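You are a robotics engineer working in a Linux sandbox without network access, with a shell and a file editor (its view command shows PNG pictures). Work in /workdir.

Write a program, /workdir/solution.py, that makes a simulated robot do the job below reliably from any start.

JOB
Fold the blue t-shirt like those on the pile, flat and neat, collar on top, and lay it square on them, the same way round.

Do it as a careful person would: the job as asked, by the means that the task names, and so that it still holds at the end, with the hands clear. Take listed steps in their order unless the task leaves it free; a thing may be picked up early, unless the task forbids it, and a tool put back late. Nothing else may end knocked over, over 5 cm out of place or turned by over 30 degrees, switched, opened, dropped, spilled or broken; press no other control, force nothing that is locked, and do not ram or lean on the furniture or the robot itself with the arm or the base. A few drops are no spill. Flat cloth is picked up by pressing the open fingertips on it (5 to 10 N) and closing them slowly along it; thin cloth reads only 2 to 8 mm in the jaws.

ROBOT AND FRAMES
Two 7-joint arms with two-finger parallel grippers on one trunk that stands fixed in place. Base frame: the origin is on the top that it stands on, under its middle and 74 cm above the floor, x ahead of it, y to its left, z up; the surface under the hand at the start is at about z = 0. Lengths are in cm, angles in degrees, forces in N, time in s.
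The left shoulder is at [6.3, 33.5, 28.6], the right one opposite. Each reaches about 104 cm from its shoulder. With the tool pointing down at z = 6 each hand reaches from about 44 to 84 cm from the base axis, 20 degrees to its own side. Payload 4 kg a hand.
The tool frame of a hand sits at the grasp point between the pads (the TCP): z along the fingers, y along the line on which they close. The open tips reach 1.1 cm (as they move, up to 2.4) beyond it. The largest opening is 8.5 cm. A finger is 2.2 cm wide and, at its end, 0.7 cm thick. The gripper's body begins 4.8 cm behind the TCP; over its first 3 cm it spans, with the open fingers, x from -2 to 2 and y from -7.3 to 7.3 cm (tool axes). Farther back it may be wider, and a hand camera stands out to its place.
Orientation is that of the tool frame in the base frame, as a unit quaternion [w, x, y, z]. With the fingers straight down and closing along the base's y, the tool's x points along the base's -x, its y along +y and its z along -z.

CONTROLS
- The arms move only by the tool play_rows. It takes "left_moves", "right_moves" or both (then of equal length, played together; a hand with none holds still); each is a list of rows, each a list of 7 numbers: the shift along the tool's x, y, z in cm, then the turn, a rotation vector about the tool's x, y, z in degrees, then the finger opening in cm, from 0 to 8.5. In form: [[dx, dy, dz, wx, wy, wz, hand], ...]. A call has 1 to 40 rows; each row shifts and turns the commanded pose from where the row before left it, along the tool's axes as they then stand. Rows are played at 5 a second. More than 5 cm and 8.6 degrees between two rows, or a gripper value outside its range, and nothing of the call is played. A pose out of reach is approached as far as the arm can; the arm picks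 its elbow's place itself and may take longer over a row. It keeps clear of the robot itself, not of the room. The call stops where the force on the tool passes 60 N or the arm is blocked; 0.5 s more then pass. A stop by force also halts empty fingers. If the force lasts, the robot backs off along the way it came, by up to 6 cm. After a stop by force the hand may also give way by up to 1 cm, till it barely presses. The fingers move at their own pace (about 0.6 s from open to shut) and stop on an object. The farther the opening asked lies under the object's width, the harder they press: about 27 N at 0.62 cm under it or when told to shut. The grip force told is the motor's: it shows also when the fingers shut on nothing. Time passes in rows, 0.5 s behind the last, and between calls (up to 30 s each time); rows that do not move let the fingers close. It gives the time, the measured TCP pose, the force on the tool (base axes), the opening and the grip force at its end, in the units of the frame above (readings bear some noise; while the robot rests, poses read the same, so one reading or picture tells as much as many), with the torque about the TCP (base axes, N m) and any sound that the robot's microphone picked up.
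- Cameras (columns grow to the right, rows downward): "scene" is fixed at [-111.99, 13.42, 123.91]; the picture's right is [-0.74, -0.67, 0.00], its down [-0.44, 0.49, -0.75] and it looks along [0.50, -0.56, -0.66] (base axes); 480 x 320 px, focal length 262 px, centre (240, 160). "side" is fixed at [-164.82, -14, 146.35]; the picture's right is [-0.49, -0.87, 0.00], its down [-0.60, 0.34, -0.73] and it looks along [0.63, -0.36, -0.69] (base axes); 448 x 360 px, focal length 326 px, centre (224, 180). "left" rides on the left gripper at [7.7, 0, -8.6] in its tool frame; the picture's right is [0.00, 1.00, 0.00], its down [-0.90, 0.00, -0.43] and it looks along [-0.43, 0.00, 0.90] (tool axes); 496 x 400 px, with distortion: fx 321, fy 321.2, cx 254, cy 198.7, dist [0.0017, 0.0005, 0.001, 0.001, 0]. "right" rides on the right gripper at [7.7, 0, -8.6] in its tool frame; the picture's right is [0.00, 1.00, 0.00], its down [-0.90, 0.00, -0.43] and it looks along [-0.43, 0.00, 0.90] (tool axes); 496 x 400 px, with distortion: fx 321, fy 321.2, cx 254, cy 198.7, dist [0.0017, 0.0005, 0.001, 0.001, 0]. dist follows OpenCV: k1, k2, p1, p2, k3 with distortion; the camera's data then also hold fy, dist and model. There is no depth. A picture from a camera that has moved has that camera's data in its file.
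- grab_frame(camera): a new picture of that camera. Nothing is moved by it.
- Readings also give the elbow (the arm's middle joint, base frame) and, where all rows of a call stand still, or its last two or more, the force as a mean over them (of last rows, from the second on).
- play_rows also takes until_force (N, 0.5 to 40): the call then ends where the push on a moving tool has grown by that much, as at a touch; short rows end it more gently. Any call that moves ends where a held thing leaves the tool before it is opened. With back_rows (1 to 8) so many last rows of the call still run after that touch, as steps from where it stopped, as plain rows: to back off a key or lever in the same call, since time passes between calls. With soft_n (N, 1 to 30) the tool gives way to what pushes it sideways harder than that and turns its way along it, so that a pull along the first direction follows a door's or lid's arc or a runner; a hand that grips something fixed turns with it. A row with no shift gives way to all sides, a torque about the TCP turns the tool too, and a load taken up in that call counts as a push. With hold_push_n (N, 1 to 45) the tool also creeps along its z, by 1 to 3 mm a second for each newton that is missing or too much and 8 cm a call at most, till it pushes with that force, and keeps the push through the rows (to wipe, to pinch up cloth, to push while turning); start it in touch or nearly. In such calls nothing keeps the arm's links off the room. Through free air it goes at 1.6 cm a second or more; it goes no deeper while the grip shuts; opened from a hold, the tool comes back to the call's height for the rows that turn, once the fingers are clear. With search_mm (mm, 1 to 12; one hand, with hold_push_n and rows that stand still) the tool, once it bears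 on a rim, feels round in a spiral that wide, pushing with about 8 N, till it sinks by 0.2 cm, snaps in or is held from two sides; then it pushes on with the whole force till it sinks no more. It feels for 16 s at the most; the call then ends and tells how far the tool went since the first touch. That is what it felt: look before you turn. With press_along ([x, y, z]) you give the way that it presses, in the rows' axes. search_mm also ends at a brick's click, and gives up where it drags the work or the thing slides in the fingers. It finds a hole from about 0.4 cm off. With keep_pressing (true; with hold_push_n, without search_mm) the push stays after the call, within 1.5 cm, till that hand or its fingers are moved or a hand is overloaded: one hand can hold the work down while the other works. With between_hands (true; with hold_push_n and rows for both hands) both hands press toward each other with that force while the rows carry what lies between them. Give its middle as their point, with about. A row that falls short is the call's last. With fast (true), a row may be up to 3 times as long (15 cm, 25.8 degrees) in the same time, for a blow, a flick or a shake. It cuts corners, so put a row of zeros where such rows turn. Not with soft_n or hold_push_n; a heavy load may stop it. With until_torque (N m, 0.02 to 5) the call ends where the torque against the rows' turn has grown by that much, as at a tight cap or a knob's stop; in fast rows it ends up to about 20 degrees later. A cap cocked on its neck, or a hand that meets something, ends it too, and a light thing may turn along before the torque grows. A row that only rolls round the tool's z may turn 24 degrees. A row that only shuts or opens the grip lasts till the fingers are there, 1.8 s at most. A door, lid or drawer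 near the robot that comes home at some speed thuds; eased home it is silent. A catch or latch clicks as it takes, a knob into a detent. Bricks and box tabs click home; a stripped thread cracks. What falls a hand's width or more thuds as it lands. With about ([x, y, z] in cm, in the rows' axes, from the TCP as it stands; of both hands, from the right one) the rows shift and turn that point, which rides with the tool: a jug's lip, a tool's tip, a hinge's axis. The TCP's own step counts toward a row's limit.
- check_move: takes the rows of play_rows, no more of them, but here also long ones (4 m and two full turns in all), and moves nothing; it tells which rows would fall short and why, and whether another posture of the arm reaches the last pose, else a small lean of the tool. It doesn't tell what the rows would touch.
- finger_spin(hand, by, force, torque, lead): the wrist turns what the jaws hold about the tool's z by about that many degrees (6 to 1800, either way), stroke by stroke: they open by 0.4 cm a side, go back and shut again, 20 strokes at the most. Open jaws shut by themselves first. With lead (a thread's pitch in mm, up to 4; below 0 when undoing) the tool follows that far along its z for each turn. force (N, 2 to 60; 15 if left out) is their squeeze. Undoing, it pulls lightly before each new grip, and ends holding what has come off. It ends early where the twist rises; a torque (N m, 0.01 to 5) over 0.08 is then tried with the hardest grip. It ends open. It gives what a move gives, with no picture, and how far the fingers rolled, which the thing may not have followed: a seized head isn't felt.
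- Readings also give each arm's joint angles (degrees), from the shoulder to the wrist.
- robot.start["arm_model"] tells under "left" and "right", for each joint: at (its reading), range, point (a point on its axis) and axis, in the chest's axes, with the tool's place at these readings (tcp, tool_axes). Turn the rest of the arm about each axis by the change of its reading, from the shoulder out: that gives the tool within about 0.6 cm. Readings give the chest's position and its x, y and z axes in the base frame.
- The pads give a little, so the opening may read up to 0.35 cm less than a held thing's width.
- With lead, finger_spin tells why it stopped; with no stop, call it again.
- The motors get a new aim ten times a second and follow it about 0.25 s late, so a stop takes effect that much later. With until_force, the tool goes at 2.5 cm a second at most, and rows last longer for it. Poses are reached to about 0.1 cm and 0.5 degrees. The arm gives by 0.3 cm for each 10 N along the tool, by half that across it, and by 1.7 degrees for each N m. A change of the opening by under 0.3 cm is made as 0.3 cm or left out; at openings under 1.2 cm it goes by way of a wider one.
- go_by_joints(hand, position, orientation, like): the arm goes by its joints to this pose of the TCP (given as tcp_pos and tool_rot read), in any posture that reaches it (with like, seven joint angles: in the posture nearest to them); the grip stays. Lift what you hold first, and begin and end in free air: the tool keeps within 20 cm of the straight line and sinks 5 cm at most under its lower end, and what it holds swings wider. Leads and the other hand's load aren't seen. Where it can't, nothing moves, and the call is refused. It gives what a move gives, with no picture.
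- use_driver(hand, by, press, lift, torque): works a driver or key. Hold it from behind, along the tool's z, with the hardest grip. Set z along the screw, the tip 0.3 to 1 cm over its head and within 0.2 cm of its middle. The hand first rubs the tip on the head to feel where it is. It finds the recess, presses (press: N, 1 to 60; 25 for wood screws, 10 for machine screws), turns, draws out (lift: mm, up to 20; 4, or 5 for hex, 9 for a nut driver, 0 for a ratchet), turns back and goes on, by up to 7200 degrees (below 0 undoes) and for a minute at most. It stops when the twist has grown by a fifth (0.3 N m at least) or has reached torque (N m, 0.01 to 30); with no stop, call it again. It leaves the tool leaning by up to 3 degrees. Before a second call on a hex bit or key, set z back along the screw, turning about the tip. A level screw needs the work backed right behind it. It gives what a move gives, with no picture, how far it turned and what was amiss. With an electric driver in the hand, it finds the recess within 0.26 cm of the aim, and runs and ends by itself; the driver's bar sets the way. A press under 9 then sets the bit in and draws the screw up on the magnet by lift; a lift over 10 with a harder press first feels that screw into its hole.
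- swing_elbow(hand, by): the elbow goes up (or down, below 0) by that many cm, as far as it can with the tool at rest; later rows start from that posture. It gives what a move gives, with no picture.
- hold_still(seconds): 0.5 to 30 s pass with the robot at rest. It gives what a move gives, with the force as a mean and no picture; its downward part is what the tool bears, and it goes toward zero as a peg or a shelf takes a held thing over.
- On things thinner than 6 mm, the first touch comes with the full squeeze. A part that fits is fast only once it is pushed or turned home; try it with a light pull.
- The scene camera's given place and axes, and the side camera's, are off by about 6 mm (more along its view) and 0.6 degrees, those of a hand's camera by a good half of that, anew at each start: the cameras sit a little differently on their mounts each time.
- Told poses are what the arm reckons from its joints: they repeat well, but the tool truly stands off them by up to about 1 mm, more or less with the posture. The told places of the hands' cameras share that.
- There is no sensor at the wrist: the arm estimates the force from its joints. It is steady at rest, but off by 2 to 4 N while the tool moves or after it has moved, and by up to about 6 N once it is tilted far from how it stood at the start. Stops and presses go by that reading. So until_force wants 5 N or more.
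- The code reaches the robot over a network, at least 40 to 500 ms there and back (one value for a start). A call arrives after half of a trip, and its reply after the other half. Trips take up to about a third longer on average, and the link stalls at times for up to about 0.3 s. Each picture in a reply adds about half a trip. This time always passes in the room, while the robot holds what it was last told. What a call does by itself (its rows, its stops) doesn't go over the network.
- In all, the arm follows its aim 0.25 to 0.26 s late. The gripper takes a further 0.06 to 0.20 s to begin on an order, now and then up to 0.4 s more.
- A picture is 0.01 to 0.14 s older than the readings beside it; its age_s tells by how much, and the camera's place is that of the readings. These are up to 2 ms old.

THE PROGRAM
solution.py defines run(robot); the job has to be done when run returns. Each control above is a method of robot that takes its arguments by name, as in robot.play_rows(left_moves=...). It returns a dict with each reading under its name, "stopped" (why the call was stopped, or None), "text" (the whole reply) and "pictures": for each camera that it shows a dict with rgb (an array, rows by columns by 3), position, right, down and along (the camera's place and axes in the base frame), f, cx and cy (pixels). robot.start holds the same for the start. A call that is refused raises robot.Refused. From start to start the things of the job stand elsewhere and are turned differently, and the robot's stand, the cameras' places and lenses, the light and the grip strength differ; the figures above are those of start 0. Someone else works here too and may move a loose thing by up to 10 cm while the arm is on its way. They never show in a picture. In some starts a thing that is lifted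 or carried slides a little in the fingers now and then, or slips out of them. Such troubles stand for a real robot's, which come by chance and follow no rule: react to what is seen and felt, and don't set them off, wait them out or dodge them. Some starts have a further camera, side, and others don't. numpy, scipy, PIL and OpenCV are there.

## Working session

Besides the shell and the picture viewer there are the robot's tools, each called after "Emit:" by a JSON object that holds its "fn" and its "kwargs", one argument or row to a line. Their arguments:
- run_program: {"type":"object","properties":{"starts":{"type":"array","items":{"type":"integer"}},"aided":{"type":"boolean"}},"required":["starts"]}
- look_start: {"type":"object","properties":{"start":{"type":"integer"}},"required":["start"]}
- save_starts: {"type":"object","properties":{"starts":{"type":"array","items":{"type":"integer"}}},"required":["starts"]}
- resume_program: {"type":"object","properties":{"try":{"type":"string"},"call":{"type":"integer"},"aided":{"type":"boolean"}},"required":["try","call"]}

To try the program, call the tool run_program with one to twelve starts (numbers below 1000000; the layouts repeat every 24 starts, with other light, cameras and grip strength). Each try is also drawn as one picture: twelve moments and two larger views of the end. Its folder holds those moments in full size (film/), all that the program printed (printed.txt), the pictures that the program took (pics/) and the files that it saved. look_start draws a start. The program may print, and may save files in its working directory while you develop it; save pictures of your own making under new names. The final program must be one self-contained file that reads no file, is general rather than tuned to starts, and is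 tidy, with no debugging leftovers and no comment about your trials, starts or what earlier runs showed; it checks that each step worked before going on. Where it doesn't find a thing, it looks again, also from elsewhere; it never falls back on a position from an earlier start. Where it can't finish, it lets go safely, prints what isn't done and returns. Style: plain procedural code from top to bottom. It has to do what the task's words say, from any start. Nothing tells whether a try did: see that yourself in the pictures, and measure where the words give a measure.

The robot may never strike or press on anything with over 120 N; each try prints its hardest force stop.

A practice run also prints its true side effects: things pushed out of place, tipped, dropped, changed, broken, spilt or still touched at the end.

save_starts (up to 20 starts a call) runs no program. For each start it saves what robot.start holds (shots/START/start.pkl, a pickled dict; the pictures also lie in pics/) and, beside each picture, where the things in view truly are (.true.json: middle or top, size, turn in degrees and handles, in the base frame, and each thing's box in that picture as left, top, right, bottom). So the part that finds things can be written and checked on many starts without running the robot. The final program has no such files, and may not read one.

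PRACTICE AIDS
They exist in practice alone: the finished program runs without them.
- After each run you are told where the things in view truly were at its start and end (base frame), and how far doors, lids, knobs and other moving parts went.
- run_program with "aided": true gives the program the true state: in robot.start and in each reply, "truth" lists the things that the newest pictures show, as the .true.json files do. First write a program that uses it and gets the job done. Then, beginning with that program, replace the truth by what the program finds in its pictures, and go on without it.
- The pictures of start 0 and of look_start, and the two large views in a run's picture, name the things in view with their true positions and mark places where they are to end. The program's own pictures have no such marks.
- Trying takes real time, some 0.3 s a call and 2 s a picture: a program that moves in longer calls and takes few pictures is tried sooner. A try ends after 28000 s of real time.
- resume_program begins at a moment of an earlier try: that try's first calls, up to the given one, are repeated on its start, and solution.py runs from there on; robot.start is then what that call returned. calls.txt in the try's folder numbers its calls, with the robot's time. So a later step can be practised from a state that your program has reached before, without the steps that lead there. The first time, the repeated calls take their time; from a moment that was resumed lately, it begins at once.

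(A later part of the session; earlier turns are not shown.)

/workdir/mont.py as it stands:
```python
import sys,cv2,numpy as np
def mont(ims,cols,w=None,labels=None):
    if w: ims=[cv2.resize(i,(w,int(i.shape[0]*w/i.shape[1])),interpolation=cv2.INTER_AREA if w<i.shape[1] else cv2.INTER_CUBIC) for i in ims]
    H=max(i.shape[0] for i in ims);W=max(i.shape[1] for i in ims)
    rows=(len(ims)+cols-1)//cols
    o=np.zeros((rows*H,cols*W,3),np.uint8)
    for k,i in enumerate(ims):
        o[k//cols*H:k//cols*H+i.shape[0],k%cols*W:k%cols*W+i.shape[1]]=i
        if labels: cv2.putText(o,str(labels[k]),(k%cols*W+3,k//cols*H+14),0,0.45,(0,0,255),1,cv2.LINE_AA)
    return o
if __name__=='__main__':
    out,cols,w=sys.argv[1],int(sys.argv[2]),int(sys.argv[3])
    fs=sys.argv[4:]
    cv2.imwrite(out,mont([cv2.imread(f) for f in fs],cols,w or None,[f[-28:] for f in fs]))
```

```bash
cd /workdir && cat motion.py dbg.py opt.py
```

```text
# ---------------------------------------------------------------- moving
# A pose is [x, y, z, lean x, lean y, yaw]: the fingers lean from straight down toward
# (lean x, lean y), in degrees, and the yaw is not wrapped, as the wrist has end stops.

def rotation(pose):
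    pose = np.asarray(pose, float)
    lean = Rotation.from_rotvec(pose[..., [4, 3, 2]] * [1, -1, 0], degrees=True)
    spin = Rotation.from_rotvec(pose[..., [5, 5, 5]] * [0, 0, 1], degrees=True)
    return lean * spin * Rotation.from_euler("y", 180, degrees=True)


def other(hand):
    return HANDS[hand == "left"]


def note(reply):
    """Take over the readings of a reply."""
    for hand in HANDS:
        tcp = np.array(reply[hand + "_tcp_pos"], float)
        turn = Rotation.from_quat(np.roll(reply[hand + "_tool_rot"], -1))
        axis = turn.apply([0, 0, 1])
        lean = unit(axis[:2]) * np.degrees(np.arccos(np.clip(-axis[2], -1, 1)))
        yaw = heading((Rotation.from_rotvec([-lean[1], lean[0], 0], degrees=True) * turn).apply([-1, 0, 0]))
        if hand in state["pose"]:
            expected = state["pose"][hand][5]
        else:
            last_joint = reply[hand + "_joint angles"][6] * (1 if hand == "right" else -1)
            expected = heading(tcp - HAND_LENGTH * axis - SHOULDER[hand]) + 180 + last_joint
        state["pose"][hand] = np.r_[tcp, lean, expected + wrap(yaw - expected)]
        state["opening"][hand] = reply[hand + "_opening"]
    state["reply"] = reply
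    return reply


def arm_joints(hand, poses):
    """Elbow and wrist of an arm that keeps its elbow up, the tool's axes, and the wrist's distance."""
    axes = rotation(poses).as_matrix()
    wrist = poses[:, :3] - HAND_LENGTH * axes[:, :, 2]
    span = np.linalg.norm(wrist - SHOULDER[hand], axis=1, keepdims=True)
    out = (wrist - SHOULDER[hand]) / span
    up = units(UP - out * out[:, 2:])
    held = np.clip(span, 11, UPPER_ARM + FOREARM - 0.1)
    ahead = (UPPER_ARM ** 2 - FOREARM ** 2 + held ** 2) / (2 * held)
    elbow = SHOULDER[hand] + out * ahead + up * np.sqrt(np.maximum(UPPER_ARM ** 2 - ahead ** 2, 0))
    return elbow, wrist, axes, span[:, 0]


def arm_points(hand, poses):
    """Points along the arm, from the shoulder to the gripper's body, and last the camera."""
    elbow, wrist, axes, _ = arm_joints(hand, poses)
    shoulder, palm = np.broadcast_to(SHOULDER[hand], elbow.shape), poses[:, :3] - 7 * axes[:, :, 2]
    links = ((shoulder, elbow, 6), (elbow, wrist, 5), (wrist, palm, 4))
    points = [a + (b - a) * (i + 1) / n for a, b, n in links for i in range(n)]
    return np.stack(points + [poses[:, :3] + axes @ CAMERA_IN_TOOL], 1)


def wrist_angles(hand, poses):
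    """The arm's bearing, how far the wrist bends, and how far it and its last joint are twisted."""
    elbow, wrist, axes, _ = arm_joints(hand, poses)
    out = wrist - SHOULDER[hand]
    forearm, side = units(wrist - elbow), units(np.cross(UP, out))
    local = np.stack([np.cross(side, forearm), side, forearm], 1) @ axes
    bend = np.degrees(np.arccos(np.clip(local[:, 2, 2], -1, 1)))
    swing = np.degrees(np.arctan2(local[:, 1, 2], local[:, 0, 2]))
    swing = np.where(np.abs(swing) > 110, wrap(swing + 180), swing) * np.minimum(bend / 30, 1)
    twist = np.degrees(np.arctan2(local[:, 0, 1] - local[:, 1, 0], -local[:, 0, 0] - local[:, 1, 1]))
    bearing = np.degrees(np.arctan2(out[:, 1], out[:, 0]))
    rough = 180 + bearing - poses[:, 5]
    twist = rough + wrap(twist - rough)
    return bearing, bend, twist, twist - swing


def strain(hand, poses, beside=None):
    """How near each pose takes the arm to its limits, the wall, the table, the mast and the other arm."""
    def over(x):
        return np.maximum(x, 0) ** 2

    _, wrist, _, span = arm_joints(hand, poses)
    bearing, bend, twist, last_joint = wrist_angles(hand, poses)
    points = arm_points(hand, poses)
    cost = 0.3 * over(span - 68) + 6 * over(span - 72) + 4 * over(28.5 - span) + 0.3 * over(bend - 106)
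    cost += over(19 - np.linalg.norm((wrist - SHOULDER[hand])[:, :2], axis=1))
    cost += 0.2 * over(np.maximum(np.abs(twist), np.abs(last_joint)) - 150) + 0.02 * over(np.abs(bearing) - 120)
    cost += 3 * over(9 - from_wall(points[:, :-1]).min(1)) + 3 * over(6 - from_wall(points[:, -1]))
    cost += 3 * over(np.minimum(poses[:, 2] + 3, 9) - points[:, -1, 2]) + over(12 - wrist[:, 2])
    cost += 2 * over(12.5 - np.linalg.norm(points[..., :2], axis=-1).min(1))
    cost += 2 * over(13 - cdist(points[:, -4:].reshape(-1, 3), SHOULDER[hand] + COLUMN).reshape(len(poses), -1).min(1))
    rival, girth = SHOULDER[other(hand)] + COLUMN, np.full(len(COLUMN), GIRTH[0])
    if beside is not None:
        rival, girth = np.vstack([rival, arm_points(other(hand), beside[None])[0]]), np.r_[girth, GIRTH]
    gaps = (cdist(points.reshape(-1, 3), rival) - girth).min(1).reshape(len(poses), -1) - GIRTH
    return cost + over(-gaps.min(1))


def grid(*ranges):
    return [a.ravel() for a in np.meshgrid(*[np.asarray(r, float) for r in ranges])]


def level_pose(hand, tip, yaws, beside=None, twist=0.0):
    """The least strained pose with both fingertips level at a point, with the wrist twisted about so far."""
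    yaw, size = grid(yaws, np.arange(-55, 56, 2.5))
    poses = np.c_[np.zeros((len(yaw), 3)), (size * direction(yaw)).T, yaw]
    poses[:, :3] = tip - tip_of(poses)
    cost = strain(hand, poses, beside) + 0.003 * size ** 2 + 0.0004 * (wrist_angles(hand, poses)[2] - twist) ** 2
    return poses[cost.argmin()]


def view_pose(hand, xy, height, yaws=None, beside=None):
    """The least strained pose whose camera looks steeply down on a point of the table."""
    yaw, size, slant = grid(np.arange(-120, 420, 15) if yaws is None else yaws,
                            np.arange(-50, 31, 5), np.arange(-15, 16, 7.5))
    poses = np.c_[np.zeros((len(yaw), 3)), (size * direction(yaw) + slant * direction(yaw + 90)).T, yaw]
    sight = rotation(poses).apply(SIGHT_IN_TOOL)
    poses[:, :3] = np.r_[xy, 0] - height * sight - rotation(poses).apply(CAMERA_IN_TOOL)
    cost = strain(hand, poses, beside) + 40 * (1 + sight[:, 2]) + 0.0001 * (yaw - state["pose"][hand][5]) ** 2
    return poses[cost.argmin()]


def moved(pose, shift):
    return pose + np.r_[shift, 0, 0, 0]


def tip_of(pose):
    return pose[..., :3] + TIP * rotation(pose).apply([0, 0, 1])


def smoothest(hand, choices, beside):
    """One pose from each set of (poses, costs), so that strain and change of pose are least."""
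    before, total, links = state["pose"][hand][None], np.zeros(1), []
    for (poses, cost), rival in zip(choices, beside):
        step = cdist(poses * CHANGE, before * CHANGE, "sqeuclidean") + total
        links.append(step.argmin(1))
        total, before = step.min(1) + cost + strain(hand, poses, rival), poses
    index, way = total.argmin(), []
    for (poses, _), link in zip(choices[::-1], links[::-1]):
        way.insert(0, poses[index])
        index = link[index]
    return way


def plan(choices):
    """Ways for one hand or both, clear of each other."""
    count = len(next(iter(choices.values())))
    ways = {hand: [None if hand in choices else state["pose"][hand]] * count for hand in HANDS}
    for hand in ("left", "right", "left") if len(choices) == 2 else choices:
        ways[hand] = smoothest(hand, choices[hand], ways[other(hand)])
    log_plan(ways, choices)  # dbg
    return {hand: ways[hand] for hand in choices}


def go(goals, gap=None):
    """Take free hands to poses, on an arc about their shoulders."""
    count = 2 + int(max(np.linalg.norm((goal - state["pose"][hand]) * [1, 1, 1, 0.3, 0.3, 0.2])
                        for hand, goal in goals.items()) / 9)
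    choices = {}
    for hand, goal in goals.items():
        start, shoulder = state["pose"][hand], SHOULDER[hand][:2]
        radii = [np.linalg.norm(pose[:2] - shoulder) for pose in (start, goal)]
        bearings = [heading(pose[:2] - shoulder) for pose in (start, goal)]
        farther, higher, lean_x, lean_y = grid([-8, 0, 8], [0, 8], np.arange(-45, 46, 15), np.arange(-45, 46, 15))
        choices[hand] = []
        for share in np.arange(1, count) / count:
            out = direction(np.interp(share, [0, 1], bearings))
            pose = np.r_[shoulder + np.interp(share, [0, 1], radii) * out, (start + share * (goal - start))[2:]]
            pose[2] = max(pose[2], min(SAFE_HEIGHT, start[2] + 9 * count * share, goal[2] + 9 * count * (1 - share)))
            detour = np.c_[np.outer(farther, out), higher, lean_x, lean_y, 0 * higher]
            choices[hand].append((pose + detour, 0.2 * ((detour * CHANGE) ** 2).sum(1)))
        choices[hand].append((goal[None], 0.0))
    travel(plan(choices), None if gap is None else {hand: gap for hand in goals}, 10.0)
    for hand in goals:
        elbow = arm_joints(hand, state["pose"][hand][None])[0][0]
        if np.linalg.norm(elbow - state["reply"][hand + "_elbow"]) > 12:
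            note(state["robot"].swing_elbow(hand=hand, by=15))
            log("elbow")  # dbg


def steps_through(ways, pace):
    """Cut the hands' ways, given by equally many poses, into poses one row apart."""
    at_now = {hand: state["pose"][hand] for hand in ways}
    steps = {hand: [] for hand in ways}
    for leg in zip(*ways.values()):
        goal = dict(zip(ways, leg))
        changes = [goal[hand] - at_now[hand] for hand in ways]
        count = int(np.ceil(max(max(np.linalg.norm(c[:3]) / pace, np.linalg.norm(c[3:5]) / 9.0,
                                    abs(c[5]) / 15.0, 0.01) for c in changes)))
        for hand, change in zip(ways, changes):
            steps[hand] += [at_now[hand] + change * (i + 1) / count for i in range(count)]
        at_now = goal
    return steps


def play(steps, grips=None, **options):
    """Play poses one row apart; grips holds an opening, or one for each row, for a hand."""
    count = len(next(iter(steps.values())))
    grips = {hand: np.broadcast_to((grips or {}).get(hand, state["grip"][hand]), count) for hand in steps}
    for first in range(0, count, 40):
        moves = {}
        for hand, poses in steps.items():
            rows, before = [], state["pose"][hand]
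            for pose, grip in zip(poses[first:first + 40], grips[hand][first:first + 40]):
                back = rotation(before).inv()
                rows.append([*back.apply(pose[:3] - before[:3]).tolist(),
                             *(back * rotation(pose)).as_rotvec(degrees=True).tolist(), float(grip)])
                before = pose
            moves[hand + "_moves"] = rows
            state["grip"][hand] = rows[-1][6]
            state["pose"][hand] = before
        reply = note(state["robot"].play_rows(**moves, **(options or {"fast": True})))
        log("play")  # dbg
        if reply["stopped"] and "until_force" not in options:
            raise Trouble("a move was stopped: %s" % reply["stopped"])


def travel(ways, grips=None, pace=5.0):
    play(steps_through(ways, pace), grips)


def prepared(hand, reply):
    """A hand's picture with the table turned grey, and a mask of what the robot itself leaves free."""
    cam = dict(reply["pictures"][hand])
    white = state["white"].setdefault(hand, table_colour(cam["rgb"]))
    cam["rgb"] = np.clip(cam["rgb"] * (140 / white), 0, 255).astype(np.uint8)
    cam["position"] = np.asarray(cam["position"], float)
    free = np.zeros(cam["rgb"].shape[:2], np.uint8)
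    free[2:-2, 2:-2] = 1
    pose, half = state["pose"][hand], state["opening"][hand] / 2
    end = TIP + 0.1 - 0.07 * half ** 2
    for side in (-1, 1):
        finger = [(x, side * y, z) for x in (-1.3, 1.3)
                  for y, z in ((half - 0.3, end), (half + 1.2, end), (half - 0.3, -4.5), (half + 4.2, -4.5))]
        corners = project(cam, pose[:3] + rotation(pose).apply(finger))
        cv2.fillConvexPoly(free, cv2.convexHull(corners.astype(np.int32)), 0)
    links = [(np.zeros(3), 100 * UP, 3.0)]
    for arm in HANDS:
        elbow, at_now = np.array(state["reply"][arm + "_elbow"]), state["pose"][arm]
        links += [(SHOULDER[arm] * [1, 1, 0], SHOULDER[arm], 5.5), (SHOULDER[arm], elbow, 6.0)]
        if arm != hand:
            wrist, palm, camera = at_now[:3] + rotation(at_now).apply(
                [[0, 0, -HAND_LENGTH], [0, 0, -7], CAMERA_IN_TOOL])
            links += [(elbow, wrist, 6.0), (wrist, palm, 6.0), (palm, camera, 4.0), (palm, at_now[:3], 4.0)]
    for start, stop, radius in links:
        points = np.linspace(start, stop, 25)
        for (u, v), depth in zip(project(cam, points), (points - cam["position"]) @ cam["along"]):
            if depth > 8:
                cv2.circle(free, (int(u), int(v)), int(cam["f"] * radius / depth), 0, -1)
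    cam["free"] = free
    return cam


def picture(hand):
    cam = prepared(hand, state["robot"].grab_frame(camera=hand))
    keep(cam)  # dbg
    return cam


def touch_height(pose):
    """Height of the TCP over a surface on which the fingertips rest."""
    lean = np.radians(np.linalg.norm(pose[3:5]))
    return TIP * np.cos(lean) + 1.0 * np.sin(lean)


def pinch(poses, gap=4.0, surface=0.0, drift=None):
    """Come down on the cloth with open fingers and gather it; a hand may drift as it closes."""
    low = {hand: np.r_[pose[:2], surface + touch_height(pose), pose[3:]] for hand, pose in poses.items()}
    steps = steps_through({hand: [moved(pose, [0, 0, 2.5])] for hand, pose in low.items()}, 5.0)
    coming = len(next(iter(steps.values())))
    heights = [1.0, 0.3, -0.1, -0.12, -0.1, -0.06, -0.02, 0.02, 0.05, 0.07, 0.09]
    shut = np.array([0, 0, 0, 0, 0.2, 0.4, 0.6, 0.8, 1, 1, 1])
    for hand, pose in low.items():
        way = (drift or {}).get(hand, np.zeros(2))
        steps[hand] += [moved(pose, np.r_[way * s, h]) for s, h in zip(shut, heights)]
    play(steps, {hand: gap * (1 - np.r_[np.zeros(coming), shut]) for hand in poses})


def pose_of(position, turn, near_yaw):
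    """Poses from rotations, with the yaw nearest to the given one."""
    axis = turn.apply([0, 0, 1])
    size = np.degrees(np.arccos(np.clip(-axis[..., 2:], -1, 1)))
    lean = axis[..., :2] / np.maximum(np.linalg.norm(axis[..., :2], axis=-1, keepdims=True), 1e-9) * size
    upright = Rotation.from_rotvec(lean[..., [1, 0, 0]] * [-1, 1, 0], degrees=True) * turn
    side = upright.apply([-1, 0, 0])
    yaw = near_yaw + wrap(np.degrees(np.arctan2(side[..., 1], side[..., 0])) - near_yaw)
    return np.concatenate([position, lean, yaw[..., None]], -1)


def hinged(tip, grasp, turn, toward):
    """Poses, with their costs, of a hand that holds a fold; the fold is a hinge for it."""
    hinge, skew, twist = grid(np.arange(-102, 103, 6), np.arange(-30, 31, 10), np.arange(-24, 25, 12))
    turns = (Rotation.from_rotvec(np.outer(turn + twist, UP), degrees=True)
             * Rotation.from_rotvec(np.outer(hinge, np.r_[direction(grasp[5]), 0]), degrees=True)
             * rotation(grasp) * Rotation.from_rotvec(np.outer(skew, [0, 1, 0]), degrees=True))
    wanted = toward @ direction(grasp[5] + turn + 90)
    return (pose_of(tip - TIP * turns.apply([0, 0, 1]), turns, grasp[5] + turn),
            0.001 * (hinge - wanted) ** 2 + 0.02 * skew ** 2 + 0.02 * twist ** 2)


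def loose(tip, grasp, turn, toward):
    """Poses, with their costs, of a hand that holds a corner, which bends any way."""
    lean_x, lean_y, twist = grid(*[np.arange(-75, 76, 15)] * 3)
    poses = np.c_[np.zeros((len(twist), 3)), lean_x, lean_y, grasp[5] + turn + twist]
    poses[:, :3] = tip - tip_of(poses)
    cost = 0.0005 * ((lean_x - toward[0]) ** 2 + (lean_y - toward[1]) ** 2 + twist ** 2)
    allowed = np.hypot(lean_x, lean_y) < 85
    return poses[allowed], cost[allowed]


def carry(grasps, stations, pace=4.0, holding=hinged):
    """Take cloth held at two places through stations of (left tip, right tip, wanted lean)."""
    before = np.r_[tip_of(state["pose"]["left"]), tip_of(state["pose"]["right"]), 0, 0]
    first = heading(grasps["left"][:2] - grasps["right"][:2])
    turn = np.mean([state["pose"][hand][5] - grasps[hand][5] for hand in HANDS])
    choices = {hand: [] for hand in HANDS}
    for station in map(np.concatenate, stations):
        count = int(np.linalg.norm((station - before)[:6].reshape(2, 3), axis=1).max() / (2 * pace)) + 1
        for left, right, toward in (np.split(s, [3, 6]) for s in np.linspace(before, station, count + 1)[1:]):
            turn += wrap(heading(left - right) - first - turn)
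            choices["left"].append(holding(left, grasps["left"], turn, toward))
            choices["right"].append(holding(right, grasps["right"], turn, toward))
        before = station
    travel(plan(choices), None, pace)


def let_go(hands=HANDS, gap=3.0, rise=10.0):
    """Open, then draw back along the fingers and up."""
    steps = {}
    for hand in hands:
        pose = state["pose"][hand]
        away = unit(np.array([0, 0, 0.7]) - rotation(pose).apply([0, 0, 1]))
        steps[hand] = [moved(pose, away * rise * share) for share in (0, 0, 0, 0.15, 0.5, 1)]
    play(steps, {hand: gap for hand in hands})




import time, builtins, traceback, sys
LOGF = [None]
def print(*a, **k):
    if os.environ.get('FAKE'): return builtins.print(*a)
    if LOGF[0] is None: LOGF[0] = open('log.txt', 'w')
    builtins.print(*a, file=LOGF[0], flush=True)
def guarded(f):
    def g(robot):
        try: f(robot)
        except Exception as e:
            print(traceback.format_exc()); builtins.print('EXC', repr(e)[:150])
    return g
T0 = time.time()
TB = {}
def table(ang, D, pile):
    n = direction(ang); t = left_of(n)
    TB.update(n=n, t=t, D=D, u0=np.array(pile[:2]) @ t, ang=ang); state['wall'] = (n, D)
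def T(u, w, z=None):
    p = TB['t'] * (u + TB['u0']) + TB['n'] * (TB['D'] - w)
    return p if z is None else np.r_[p, z]
def UW(p):
    p = np.array(p, float)
    if not TB: return p[:3].round(1).tolist()
    return np.r_[p[:2] @ TB['t'] - TB['u0'], TB['D'] - p[:2] @ TB['n'], p[2:3]].round(1).tolist()
def log(tag):
    r = state['reply']
    print(f"[{time.time()-T0:.0f}s t={r.get('t')}] {tag}", r['stopped'] or '', *[f"{h[0]}:{UW(r[h+'_tcp_pos'])} {state['pose'][h][3:].round().astype(int).tolist()} Fz{r[h+'_ft_force'][2]} o{r[h+'_opening']}" for h in HANDS], *[f'{k}: {v}' for k, v in r.items() if 'reach' in k or 'sound' in k or 'short' in k or 'clear' in k], flush=True)
    print('      J', *[f"{np.round(r[h+'_joint angles']).astype(int).tolist()} dE{np.linalg.norm(arm_joints(h,state['pose'][h][None])[0][0]-r[h+'_elbow']):.0f} c{strain(h,state['pose'][h][None],state['pose'][other(h)])[0]:.0f}" for h in HANDS])
def log_truth(r):
    for t in r.get('truth', []):
        if t['name'] == 'blue t-shirt':
            s = f"   own {[UW(c) for c in t['own_corners']]} neck {UW(t['neck'])} open {t['lies_open']} top {t['top_z']}"
            if s != state.get('tr'): print(s); state['tr'] = s
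def begin(robot):
    state.update(robot=robot, pose={}, opening={}, grip={}, white={})
    note(robot.start)
    state['grip'] = {h: (0.0 if state['opening'][h] < 1.5 else min(8.5, state['opening'][h])) for h in HANDS}
def snap(*cams):
    for c in cams:
        try: picture(c)
        except state['robot'].Refused: pass
def hold(s):
    note(state['robot'].hold_still(seconds=s)); log('hold')

def log_plan(ways, choices):
    for h in choices:
        c = [strain(h, p[None], q)[0] for p, q in zip(ways[h], ways[other(h)])]
        if max(c) > 8 or VERBOSE: print('   plan', h, np.round(c).astype(int).tolist(), 'worst', UW(ways[h][int(np.argmax(c))]), ways[h][int(np.argmax(c))][3:].round())
VERBOSE = False

import pickle, os
NK = [0]
def keep(cam):
    NK[0] += 1
    pickle.dump((cam, dict(state['pose']), state.get('wall')), open(f'cam{NK[0]:02d}.pkl', 'wb'))
    print('   cam', NK[0])
def truth_table(robot):
    tr = robot.start.get('truth')
    if not tr: return
    pile = max((t for t in tr if t['name'].startswith('folded')), key=lambda t: t['centre'][2], default=None)
    if pile: print('   true pile', UW(pile['centre']), pile['yaw'] + 90 - TB['ang'])
def anchor(xy):
    w = state['wall']; table(heading(w[0]), w[1], xy); state['wall'] = w
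    print('   R', UW(SHOULDER['right']), 'pole', UW([0, 0]), 'L', UW(SHOULDER['left']))
def film(*cams):
    for c in cams or ('scene',):
        try: log_truth(state['robot'].grab_frame(camera=c))
        except state['robot'].Refused: pass
def show(tag, *xs):
    def f(x):
        if isinstance(x, dict): return {k: f(v) for k, v in x.items() if k not in ('cloth', 'view')}
        if isinstance(x, tuple) and len(x) == 2 and np.shape(x[0]) == np.shape(x[1]) == (2,): return ('F', UW(x[0]), round(float(wrap(heading(-x[1]) - heading(state['wall'][0]))), 1))
        if isinstance(x, (list, tuple)): return [f(v) for v in x]
        if isinstance(x, np.ndarray): return UW(x) if x.ndim == 1 else x.round(1).tolist()
        return round(float(x), 2) if isinstance(x, (float, np.floating)) else x
    print('   *', tag, *[f(x) for x in xs], flush=True)
STOP = 9
```

```bash
cd /workdir && cat job.py; cat dry.py; cat res.py; cat fl.py
```

```text
# ---------------------------------------------------------------- the job

def look(targets, height=52.0):
    """Bring hand cameras over points of the table and take their pictures."""
    goals = dict(state["pose"])
    for hand, xy in targets.items():
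        waits = other(hand) in targets and goals[other(hand)] is state["pose"][other(hand)]
        goals[hand] = view_pose(hand, xy, height, None, None if waits else goals[other(hand)])
    go({hand: goals[hand] for hand in targets}, 8.5)
    return [picture(hand) for hand in targets]


def locate_wall():
    cams = [prepared(hand, state["reply"]) for hand in HANDS]
    for shift, lean in ((8, 0), (6, 20), (0, 20)):
        state["wall"] = find_wall(cams)
        if state["wall"]:
            return cams
        travel({hand: [state["pose"][hand] + [-shift, 0, shift, lean, 0, 0]] for hand in HANDS})
        cams += [picture(hand) for hand in HANDS]
    raise Trouble("the wall behind the table was not found")


def pile_in(cams, near, half, top):
    view = top_view(cams, near, half, top - 0.8)
    shapes = [folded_shape(view, *found) for found in find_prints(view)]
    return min(filter(None, shapes), key=lambda shape: np.linalg.norm(shape["sun"] - near), default=None)


def on_pile(xy, margin):
    pile = state["pile"]
    offset = np.abs(local(pile["frame"], xy) - [0, pile["length"] / 2])
    return (offset < np.array([pile["width"], pile["length"]]) / 2 + margin).all(-1)


def unfolded_cloth(view):
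    """The pieces of blue cloth that lie on the table apart from the pile."""
    out = from_wall(view["xy"])
    return blobs(view["blue"] & ~on_pile(view["xy"], 2.0) & (out > 0) & (out < TABLE_DEPTH), 60)


def locate_pile(cams):
    """Search along the table for the pile, measure it from above and feel its height."""
    for left, right in ((-35, -75), (-10, -50), (15, -100)):
        cams += look({"left": spot(left, 36), "right": spot(right, 44)})
        found = find_prints(top_view(cams, spot(-45, 35), 85, 3.0))
        for frame, cloth in sorted(found, key=lambda item: item[1].sum()):
            close = look({"right": frame[0]}, 54.0)
            state["pile"] = pile_in(close, frame[0], 35, 3.0)
            if state["pile"]:
                anchor(place(state["pile"]["frame"], 0, state["pile"]["length"] / 2))  # dbg
                touch = level_pose("right", np.r_[state["pile"]["sun"], 12], [state["pose"]["right"][5]])
                go({"right": touch}, 0.0)
                play(steps_through({"right": [moved(touch, [0, 0, -11.5])]}, 0.5), until_force=6)
                state["top"] = state["pose"]["right"][2] - touch_height(touch)
                travel({"right": [touch]})
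                state["pile"] = pile_in(close, frame[0], 35, state["top"]) or state["pile"]
                show("pile", state["pile"], state["top"])  # dbg
                return cams + close
    raise Trouble("the pile was not found")


def corners_in(cams, near, half):
    view = top_view(cams, near, half, 0.2)
    return [corner for cloth in unfolded_cloth(view) for corner in square_corners(*outline(view, cloth))]


def locate_hem(cams):
    """The hem's two corners, for the left hand the one on the right and the other way round."""
    view = top_view(cams, spot(-30, 35), 85, 2.0)
    pieces = unfolded_cloth(view)
    near = view["xy"][pieces[0]].mean(0) if pieces else spot(0, 35)
    for along, out, height in ((0, 3, 54), (-10, 8, 48), (10, 8, 48), (0, -8, 54)):
        cam = look({"left": near + spot(along, out) - spot(0, 0)}, height)
        corners = corners_in(cam, near, 45)
        show("corners", [(c["tip"], c["flaw"]) for c in corners])  # dbg
        pairs = [(a, b) for a in corners for b in corners if 24 < along_wall(b["tip"] - a["tip"])
                 and np.linalg.norm(b["tip"] - a["tip"]) < 52]
        if pairs:
            return dict(zip(HANDS, min(pairs, key=lambda pair: pair[0]["flaw"] + pair[1]["flaw"])))
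    raise Trouble("the hem's corners were not found")


def holds(hand):
    return state["opening"][hand] > 0.1


def corner_grasp(hand, corner, beside):
    """A grasp just inside a corner, from which the wrist can turn half way round."""
    tip = np.r_[corner["tip"] + 2.8 * (corner["back"] + corner["ahead"]), 0]
    return level_pose(hand, tip, np.arange(-120, 400, 10), beside, 100.0)


def take_corner(hand, corner):
    for _ in range(4):
        beside = state["pose"][other(hand)]
        grasp = corner_grasp(hand, corner, beside)
        go({hand: level_pose(hand, tip_of(grasp) + 13 * UP, [grasp[5]], beside)}, 8.5)
        seen = corners_in([picture(hand)], corner["tip"], 25)
        if not seen:
            seen = corners_in(look({hand: corner["tip"]}, 42.0), corner["tip"], 25)
            corner = min(seen, key=lambda c: np.linalg.norm(c["tip"] - corner["tip"]), default=corner)
            continue
        before, corner = corner, min(seen, key=lambda c: np.linalg.norm(c["tip"] - corner["tip"]))
        show("corner", corner["tip"], before["tip"])  # dbg
        if np.linalg.norm(corner["tip"] - before["tip"]) < 3:
            grasp[:2] += corner["tip"] - before["tip"]
            pinch({hand: grasp})
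            if holds(hand):
                return grasp
            let_go([hand])
    raise Trouble("a corner of the hem was not picked up")


def easiest(hand, choice, beside=None):
    """The least strained of some poses with their costs, and its strain."""
    strains = strain(hand, choice[0], beside)
    best = (strains + choice[1]).argmin()
    return choice[0][best], strains[best]


def lay_place():
    """Where along the wall the shirt can be spread out, clear of the pile and of the robot."""
    def cost(along):
        clash = sum(max(0.0, 31 - abs(along_wall(foot) - along)) ** 2
                    for foot in (np.zeros(2), *SHOULDER.values()) if from_wall(foot) < 54)
        for hand, x, out in (("left", 21.5, 47), ("right", -21.5, 47), ("right", 14, 34), ("left", 14, 10)):
            upright = np.r_[0, 0, 0, 0, 0, heading(spot(along + x, out) - SHOULDER[hand][:2]) + 180]
            poses, leaning = loose(spot(along + x, out, 3), upright, 0, LEVEL)
            clash += (strain(hand, poses) + 6 * leaning).min()
        return clash + 0.3 * max(0.0, first + 40 - along) ** 2 + 0.05 * along

    first = along_wall(state["pile"]["sun"])
    return min(first + np.arange(24, 70, 2.0), key=cost)


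def spread_out(hem):
    """Take the hem's corners crosswise, turn the shirt round, hang it out and lay it on its back."""
    pile = state["pile"]
    go({"right": view_pose("right", pile["sun"] - 8 * left_of(state["wall"][0]), 54.0)})
    grasps = {"left": take_corner("left", hem["left"])}
    pivot = hem["right"]["tip"]
    arm = grasps["left"][:2] - pivot
    wanted = corner_grasp("right", hem["right"], None)
    waits = []
    for turn in range(15, 91, 15):
        tip = np.r_[pivot + 0.85 * np.linalg.norm(arm) * direction(heading(arm) + turn), 10 + turn / 10]
        waits.append(loose(tip, grasps["left"], turn, LEVEL))
        if easiest("left", waits[-1], moved(wanted, [0, 0, 8]))[1] < 2:
            break
    show("wait", turn)  # dbg
    waits[-1] = (waits[-1][0], waits[-1][1] + strain("left", waits[-1][0], moved(wanted, [0, 0, 8])))
    travel(plan({"left": [(moved(state["pose"]["left"], [0, 0, 4])[None], 0.0)] + waits}))
    grasps["right"] = take_corner("right", hem["right"])
    film()  # dbg

    centre = lay_place()
    show("centre", spot(centre, 0))  # dbg
    left, right = (tip_of(state["pose"][hand]) for hand in HANDS)
    bearing = heading(state["wall"][0]) + wrap(heading(left - right) - heading(state["wall"][0]))
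    stations = [(left + 4 * UP, right + 10 * UP, LEVEL)]
    for share in np.arange(1, 7) / 6:
        middle = spot(centre, 22) + (1 - share) ** 2 * ((left + right)[:2] / 2 - spot(centre, 22))
        half = (16 + 5 * share) * direction(bearing + share * (heading(left_of(state["wall"][0])) - bearing))
        height = 14 + 44 * share
        stations.append((np.r_[middle + half, height], np.r_[middle - half, height], LEVEL))

    def level(out, height):
        return spot(centre + 21.5, out, height), spot(centre - 21.5, out, height), LEVEL

    carry(grasps, stations + [level(14, 80)], 5.0, loose)
    film("scene", "side")  # dbg
    carry(grasps, [level(*point) for point in ((7, 77), (6, 68), (46, 25), (47, 17), (47, 4))], 5.0, loose)
    let_go()
    return centre


def shirt_frame(near):
    """Look at the shirt that lies open: its frame at the collar, and its rim in that frame."""
    for along, out in ((0, 0), (-8, 5), (8, 5)):
        aside = np.r_[spot(along_wall(near) + 32, 20, 38), 0, 0, state["pose"]["left"][5]]
        aside[5] = heading(aside[:2] - SHOULDER["left"][:2]) + 180
        goal = view_pose("right", near + spot(along, out) - spot(0, 0), 56.0, heading(state["wall"][0]) + np.array([-180, 0, 180, 360]), aside)
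        go({"left": aside, "right": goal}, 8.5)
        view = top_view([picture("right")], near, 45, 0.6)
        for frame, cloth in find_prints(view):
            rim, real = outline(view, cloth)
            collar = collar_height(*local(frame, rim[real]).T)
            if collar is not None and not on_pile(frame[0], 0):
                show("shirt", frame, collar)  # dbg
                frame = (place(frame, 0, collar), frame[1])
                return frame, local(frame, rim[real & ~on_pile(rim, 2.5)])
    raise Trouble("the shirt does not lie open with its print up")


def take_fold(left, right):
    """Pinch a ridge along the line through two points of the cloth."""
    grasps = {}
    for hand, xy in zip(HANDS, (left, right)):
        yaws = heading(left - right) + np.arange(-360, 541, 180)
        grasps[hand] = level_pose(hand, np.r_[xy, 0], yaws, grasps.get("left"))
    go({hand: moved(grasps[hand], [0, 0, 9]) for hand in HANDS}, 4.0)
    pinch(grasps)
    return grasps


def fold_hem_under(frame):
    line = state["pile"]["length"] + 0.2

    def level(y, height, lean=0):
        return place(frame, 20, y, height), place(frame, -20, y, height), -lean * frame[1]

    grasps = take_fold(place(frame, 20, line), place(frame, -20, line))
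    carry(grasps, [level(line - 1.5, 4), level(line - 12.5, 17), level(6, 32)])
    film()  # dbg
    carry(grasps, [level(6, 30), level(line - 14.5, 16), level(line - 3.5, 5, 20), level(line, 1, 30)], 3.5)
    let_go()


def roll_onto_pile(frame, rim):
    pile, top = state["pile"], state["top"]
    length = np.median(rim[(np.abs(rim[:, 0]) < 14) & (rim[:, 1] > 25), 1])
    half = pile["width"] / 2
    rows, shift = (7.5, length - 4.0), (pile["length"] - length) / 2 - 0.3
    show("length", length, half)  # dbg
    grasps = take_fold(*[place(frame, half, y) for y in rows])

    def here(x, height):
        return *[place(frame, x, y, height) for y in rows], LEVEL

    def there(x, height, lean=0):
        return *[place(pile["frame"], x, y + shift, top + height) for y in rows], lean * left_of(pile["frame"][1])

    def limit(height):
        return next(x for x in np.arange(-20, 40, 0.25)
                    if np.linalg.norm(there(x, height)[0] - SHOULDER["left"]) < REACH)

    offset = max(0.0, limit(37) + 5)
    show("offset", offset, limit(50), limit(37), limit(25))  # dbg
    beside = local(frame, place(pile["frame"], 8, 0))[0]
    carry(grasps, [here(half - 2, 5), here(half - 8, 20), here(half - 12, 51), here(beside + offset, 51.5),
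                   there(offset + 4, 46)], 5.0)
    film("scene", "side")  # dbg
    far = max(limit(26), offset - 12)
    carry(grasps, [there(offset - 5, 37), there(far, 28), there(far, offset + half - far)], 3.5)
    film("scene", "side")  # dbg
    carry(grasps, [there(offset + half - 3.5, 4.5, 20), there(offset + half, 1.5, 30)], 3.5)
    let_go()


@guarded  # dbg
def run(robot):
    state.update(robot=robot, pose={}, opening={}, white={}, grip={hand: 8.5 for hand in HANDS})
    note(robot.start)
    cams = locate_pile(locate_wall())
    truth_table(robot)  # dbg
    hem = locate_hem(cams)
    if STOP == 0: return  # dbg
    centre = spread_out(hem)
    frame, _ = shirt_frame(spot(centre, 24))
    film()  # dbg
    if STOP == 1: return  # dbg
    fold_hem_under(frame)
    frame, rim = shirt_frame(place(frame, 0, 20))
    film()  # dbg
    roll_onto_pile(frame, rim)
    go({"left": np.r_[spot(centre + 20, 25, 35), 0, 0, state["pose"]["left"][5]]})  # dbg
    look({"right": state["pile"]["sun"]}, 56.0)
    film("scene", "side")  # dbg
# kinematic dry run with perception replaced by the truth: dry.py [-v] N...
import os,sys;os.environ['FAKE']='1'
import numpy as np,solution as S,fake,time
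from util import *
V='-v' in sys.argv
if not V:
    S.log=lambda tag:None
S.keep=lambda c:None
for n in [int(a) for a in sys.argv[1:] if a!='-v']:
    print('=====',n,'AB'[int(LAY[n%24]['a']>20)]);S.TB.clear();S.state.clear();f=fake.Fake(n);t0=time.time()
    tr=f.start['truth'];sh=[t for t in tr if t['name']=='blue t-shirt'][0];P=LAY[n%24]['pile'];c=np.array(P['centre'][:2]);d=-S.direction(P['yaw']+90)
    A,B=[np.array(q[:2]) for q in sh['own_corners'][:2]]
    S.find_prints=lambda v:[((c+1.5*d,d),np.ones(1))]
    S.pile_in=lambda *a:{'frame':(c-17.4*d,d),'sun':c+1.5*d,'width':27.2,'length':35.1}
    e=S.unit(B-A);m=-S.left_of(e)
    K=[{'tip':A,'back':e,'ahead':-m,'flaw':.3},{'tip':B,'back':-e,'ahead':m,'flaw':.3}]
    S.corners_in=lambda *a:K
    S.unfolded_cloth=lambda v:[np.linalg.norm(v['xy']-sh['centre'][:2],axis=-1)<10]
    real=S.__dict__.setdefault('_sf',S.shirt_frame)
    def sf(near):
        old=S.find_prints;S.find_prints=lambda v:[]
        n_=S.state['wall'][0];fr=(S.spot(S.along_wall(near),2.5),-n_)
        S.find_prints=lambda v:[((S.place(fr,0,19),fr[1]),None)];o=S.outline;ch=S.collar_height
        S.outline=lambda *a:(np.array([S.place(fr,x,36) for x in range(-20,20)]),np.ones(40,bool));S.collar_height=lambda *a:-19
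        try: return real(near)
        finally: S.find_prints=old;S.outline=o;S.collar_height=ch
    S.shirt_frame=sf
    pr=f.play_rows
    def play(**k):
        if 'until_force' in k:
            k.pop('until_force');k['right_moves']=k['right_moves'][:16]
        return pr(**k)
    f.play_rows=play
    S.run(f);print('sim t',round(f.t),'cpu',round(time.time()-t0))
# res.py RUN [cols] which... : rectified hand pictures of all starts of a run; which = indices into the run's cam list (negative from the end) or tags
import sys,glob,os,re;from util import *
runs=sorted(glob.glob(f'runs/{sys.argv[1]}_start*'),key=lambda r:int(r.split('start')[1]));cols=int(sys.argv[2]);ims=[];names=[]
only=os.environ.get('S')
for r in runs:
    s=int(r.split('start')[1])
    if only and str(s) not in only.split(','): continue
    log=open(r+'/log.txt').read();fs=sorted(glob.glob(r+'/cam*.pkl'))
    for w in sys.argv[3:]:
        if w.lstrip('-').isdigit(): f=fs[int(w)-(int(w)>0)];kind='pile'
        else:
            tag,i=w.split(':');m=[x for x in re.finditer(r'\* '+tag,log)]
            try: f=fs[int(re.findall(r'cam (\d+)',log[:m[int(i)].start()])[-1])-1]
            except IndexError: f=fs[-1]
            kind='T' if tag=='shirt' else 'pile'
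        cam=pickle.load(open(f,'rb'))[0];L=LAY[s%24];c=np.array(L['pile']['centre']);fr=tframe(s);o=fr(0,0,0)[:2];t=fr(1,0,0)[:2]-o;n=fr(0,1,0)[:2]-o;wc=(c[:2]-o)@n
        if kind=='T': k=float(os.environ.get('K',4.5));im=tortho(cam,s,0.6,0,82,-3,62,k)
        else:
            k=float(os.environ.get('K',7));im=tortho(cam,s,5.5,-22,26,wc-24,wc+25,k,False);a=L['pile']['yaw']
            P=[c[:2]+x*14.3*np.array([np.cos(np.radians(a)),np.sin(np.radians(a))])+y*18.6*np.array([-np.sin(np.radians(a)),np.cos(np.radians(a))]) for x,y in((1,1),(1,-1),(-1,-1),(-1,1))]
            cv2.polylines(im,[np.array([[(26-(p-o)@t)*k,((p-o)@n-wc+24)*k] for p in P]).round().astype(np.int32)],True,(0,255,0))
        ims.append(im);names.append(f'{s} {os.path.basename(f)[3:5]}')
cv2.imwrite('v/a.png',mont(ims,cols,None,names))
# fl.py RUN cols kinds idx... : scene/side pictures (idx-th of that kind) of all starts
import sys,glob,os;from util import *
runs=sorted(glob.glob(f'runs/{sys.argv[1]}_start*'),key=lambda r:int(r.split('start')[1]));cols=int(sys.argv[2]);ims=[];names=[];only=os.environ.get('S')
U,Wc,Z,R=eval(os.environ.get('AT','30,30,30,55'));W=int(os.environ.get('W',320))
for r in runs:
    s=int(r.split('start')[1])
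    if only and str(s) not in only.split(','): continue
    for w in sys.argv[3:]:
        kind,i=w.split(':');fs=[f for f in sorted(glob.glob(f'{r}/pics/*_{kind}.png')) if '/000_' not in f]
        try: f=fs[int(i)]
        except IndexError: continue
        c=loadpic(f);im=np.ascontiguousarray(c['rgb'][...,::-1])
        if 'dist' not in c:
            uv,z=proj(c,tframe(s)(U,Wc,Z));k=W/(2*c['f']*R/z)
            im=cv2.warpAffine(im,np.array([[k,0,W/2-k*uv[0]],[0,k,W/2-k*uv[1]]]),(W,W),flags=cv2.INTER_CUBIC)
        else: im=cv2.resize(im[:,48:448],(W,W))
        ims.append(im);names.append(f'{s} {os.path.basename(f)[:-4]}')
cv2.imwrite('v/a.png',mont(ims,cols,None,names))
```

View /workdir/start0/pics/000_left.png

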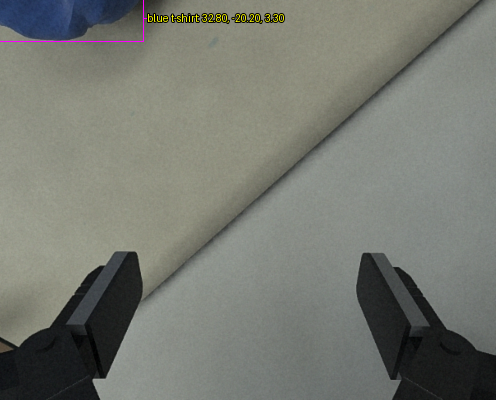

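```bash
cd /workdir && K=4 python3 res.py 020 4 shirt:0 && cat util.py lay.py && ls runs && ls shots/5 shots/5/pics && cat shots/5/pics/000_left.true.json
```

```text
import numpy as np,cv2,pickle,json
from mont import mont
def proj(c,P):
    d=np.asarray(P,float)-np.asarray(c['position'])
    z=d@np.asarray(c['along']);x=d@np.asarray(c['right'])/z;y=d@np.asarray(c['down'])/z
    if 'dist' in c:
        k1,k2,p1,p2,k3=c['dist'];r=x*x+y*y;g=1+k1*r+k2*r*r+k3*r**3
        x,y=x*g+2*p1*x*y+p2*(r+2*x*x),y*g+p1*(r+2*y*y)+2*p2*x*y
    return np.stack([c['cx']+c['f']*x,c['cy']+c.get('fy',c['f'])*y],-1),z
def ortho(c,x0=-40,x1=100,y0=-100,y1=70,s=4,z=0):
    # rows: x from x1 down to x0; cols: y from y1 to y0
    X,Y=np.meshgrid(np.arange(x1,x0,-1/s),np.arange(y1,y0,-1/s),indexing='ij')
    uv,d=proj(c,np.stack([X,Y,np.full_like(X,z)],-1))
    uv[d<1]=-1000
    uv=uv.astype(np.float32)
    return cv2.remap(np.ascontiguousarray(c['rgb'][...,::-1]),uv[...,0],uv[...,1],cv2.INTER_LINEAR)
def grid(im,x0=-40,x1=100,y0=-100,y1=70,s=4,step=20):
    for x in range(int(np.ceil(x0/step))*step,int(x1)+1,step):
        for y in range(int(np.ceil(y0/step))*step,int(y1)+1,step):
            cv2.drawMarker(im,(int((y1-y)*s),int((x1-x)*s)),(0,0,255),0,6)
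        cv2.putText(im,str(x),(0,int((x1-x)*s)),0,.35,(0,255,255))
    for y in range(int(np.ceil(y0/step))*step,int(y1)+1,step): cv2.putText(im,str(y),(int((y1-y)*s),10),0,.35,(0,255,255))
    return im
def start(s): return pickle.load(open(f'/workdir/shots/{s}/start.pkl','rb'))
def loadpic(path):
    c=json.load(open(path[:-4]+'.json'));c['rgb']=cv2.imread(path)[...,::-1].copy();return c
LAY=pickle.load(open('/workdir/layouts.pkl','rb'))
def tframe(s):
    L=LAY[s%24];a=45 if L['a']>20 else 0;D=45 if a else 65
    n=np.array([np.cos(np.radians(a)),np.sin(np.radians(a)),0]);t=np.array([-n[1],n[0],0]);u0=np.array(L['pile']['centre'])@t
    return lambda u,w,z:(np.asarray(u)[...,None]+u0)*t+(D-np.asarray(w)[...,None])*n+[0,0,z]
def tortho(c,s,z=1,u0=-22,u1=90,w0=-3,w1=72,k=8,g=True):
    U,W=np.meshgrid(np.arange(u1,u0,-1/k),np.arange(w0,w1,1/k))
    uv,d=proj(c,tframe(s)(U,W,z));uv[d<1]=-1000;uv=uv.astype(np.float32)
    im=cv2.remap(np.ascontiguousarray(c['rgb'][...,::-1]),uv[...,0],uv[...,1],cv2.INTER_CUBIC)
    if g:
        for u in range(int(np.ceil(u0/10))*10,int(u1)+1,10):
            cv2.putText(im,str(u),(int((u1-u)*k)-8,12),0,.4,(0,255,255))
            for w in range(int(np.ceil(w0/10))*10,int(w1),10): cv2.drawMarker(im,(int((u1-u)*k),int((w-w0)*k)),(0,0,255),0,6)
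        for w in range(int(np.ceil(w0/10))*10,int(w1),10): cv2.putText(im,str(w),(0,int((w-w0)*k)+4),0,.4,(0,255,255))
    return im
from util import *
for s in range(24):
    L=LAY[s];a=45 if L['a']>20 else 0;D=45 if a else 65
    n=np.array([np.cos(np.radians(a)),np.sin(np.radians(a)),0]);t=np.array([-n[1],n[0],0]);c=np.array(L['pile']['centre']);u0=c@t
    UW=lambda p:(round(np.array(p)@t-u0),round(D-np.array(p)@n))
    yaw=L['pile']['yaw'] if 'yaw' in L['pile'] else None
    pw=UW(c)[1];l=UW([6.3,33.5,0])
    print(s,'AB'[a>0],'pile w',pw,'R',UW([6.3,-33.5,0]),'pole',UW([0,0,0]),'L',l,'Lreach',round(np.linalg.norm([l[0]-12,l[1]-pw-17,22])),{k:v for k,v in L['pile'].items() if k not in('centre','box','name')} if s<2 else '')
003_start0
004_start24
005_start24
006_start24
007_start24
008_start24
009_start24
010_start15
010_start24
010_start5
011_start5
012_start5
013_start5
014_start5
015_start5
016_start5
017_start5
018_start5
019_start0
019_start1
019_start11
019_start15
019_start16
019_start17
019_start2
019_start20
019_start3
019_start5
019_start7
019_start8
020_start1
020_start11
020_start15
020_start17
020_start18
020_start20
020_start22
020_start24
020_start5
020_start6
shots/5:
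pics
start.pkl

shots/5/pics:
000_left.json
000_left.png
000_left.true.json
000_right.json
000_right.png
000_right.true.json
000_scene.json
000_scene.png
000_scene.true.json
000_side.json
000_side.png
000_side.true.json
{"time_s": 0.0, "things": [{"name": "blue t-shirt", "centre": [36.2, -25.6, 3.3], "corners": [[13.3, -37.2, 1.8], [36.2, -47.4, 0.2], [48.4, -22.7, 5.5], [17.9, -15.3, 0.2]], "top_z": 13.2, "own_corners": [[36.2, -47.4, 0.2], [17.9, -15.3, 0.2], [42.3, -14.1, 0.1], [46.3, -25.8, 0.1]], "lies_open": 0.25, "neck": [39.7, -24.4, 7.3], "box": [-2, -5, 228, 218]}, {"name": "folded blue t-shirt", "centre": [56.8, -60.3, 2.9], "size": [28.6, 37.2, 2.0], "yaw": -48.0, "tilt": 0, "foot_top_z": [2.0, 3.9], "box": [-2, 224, 39, 315]}, {"name": "folded blue t-shirt", "centre": [58.0, -59.1, 0.9], "size": [28.6, 37.2, 2.0], "yaw": -50.0, "tilt": 0, "foot_top_z": [-0.4, 2.2], "box": [-2, 209, 49, 323]}]}
```

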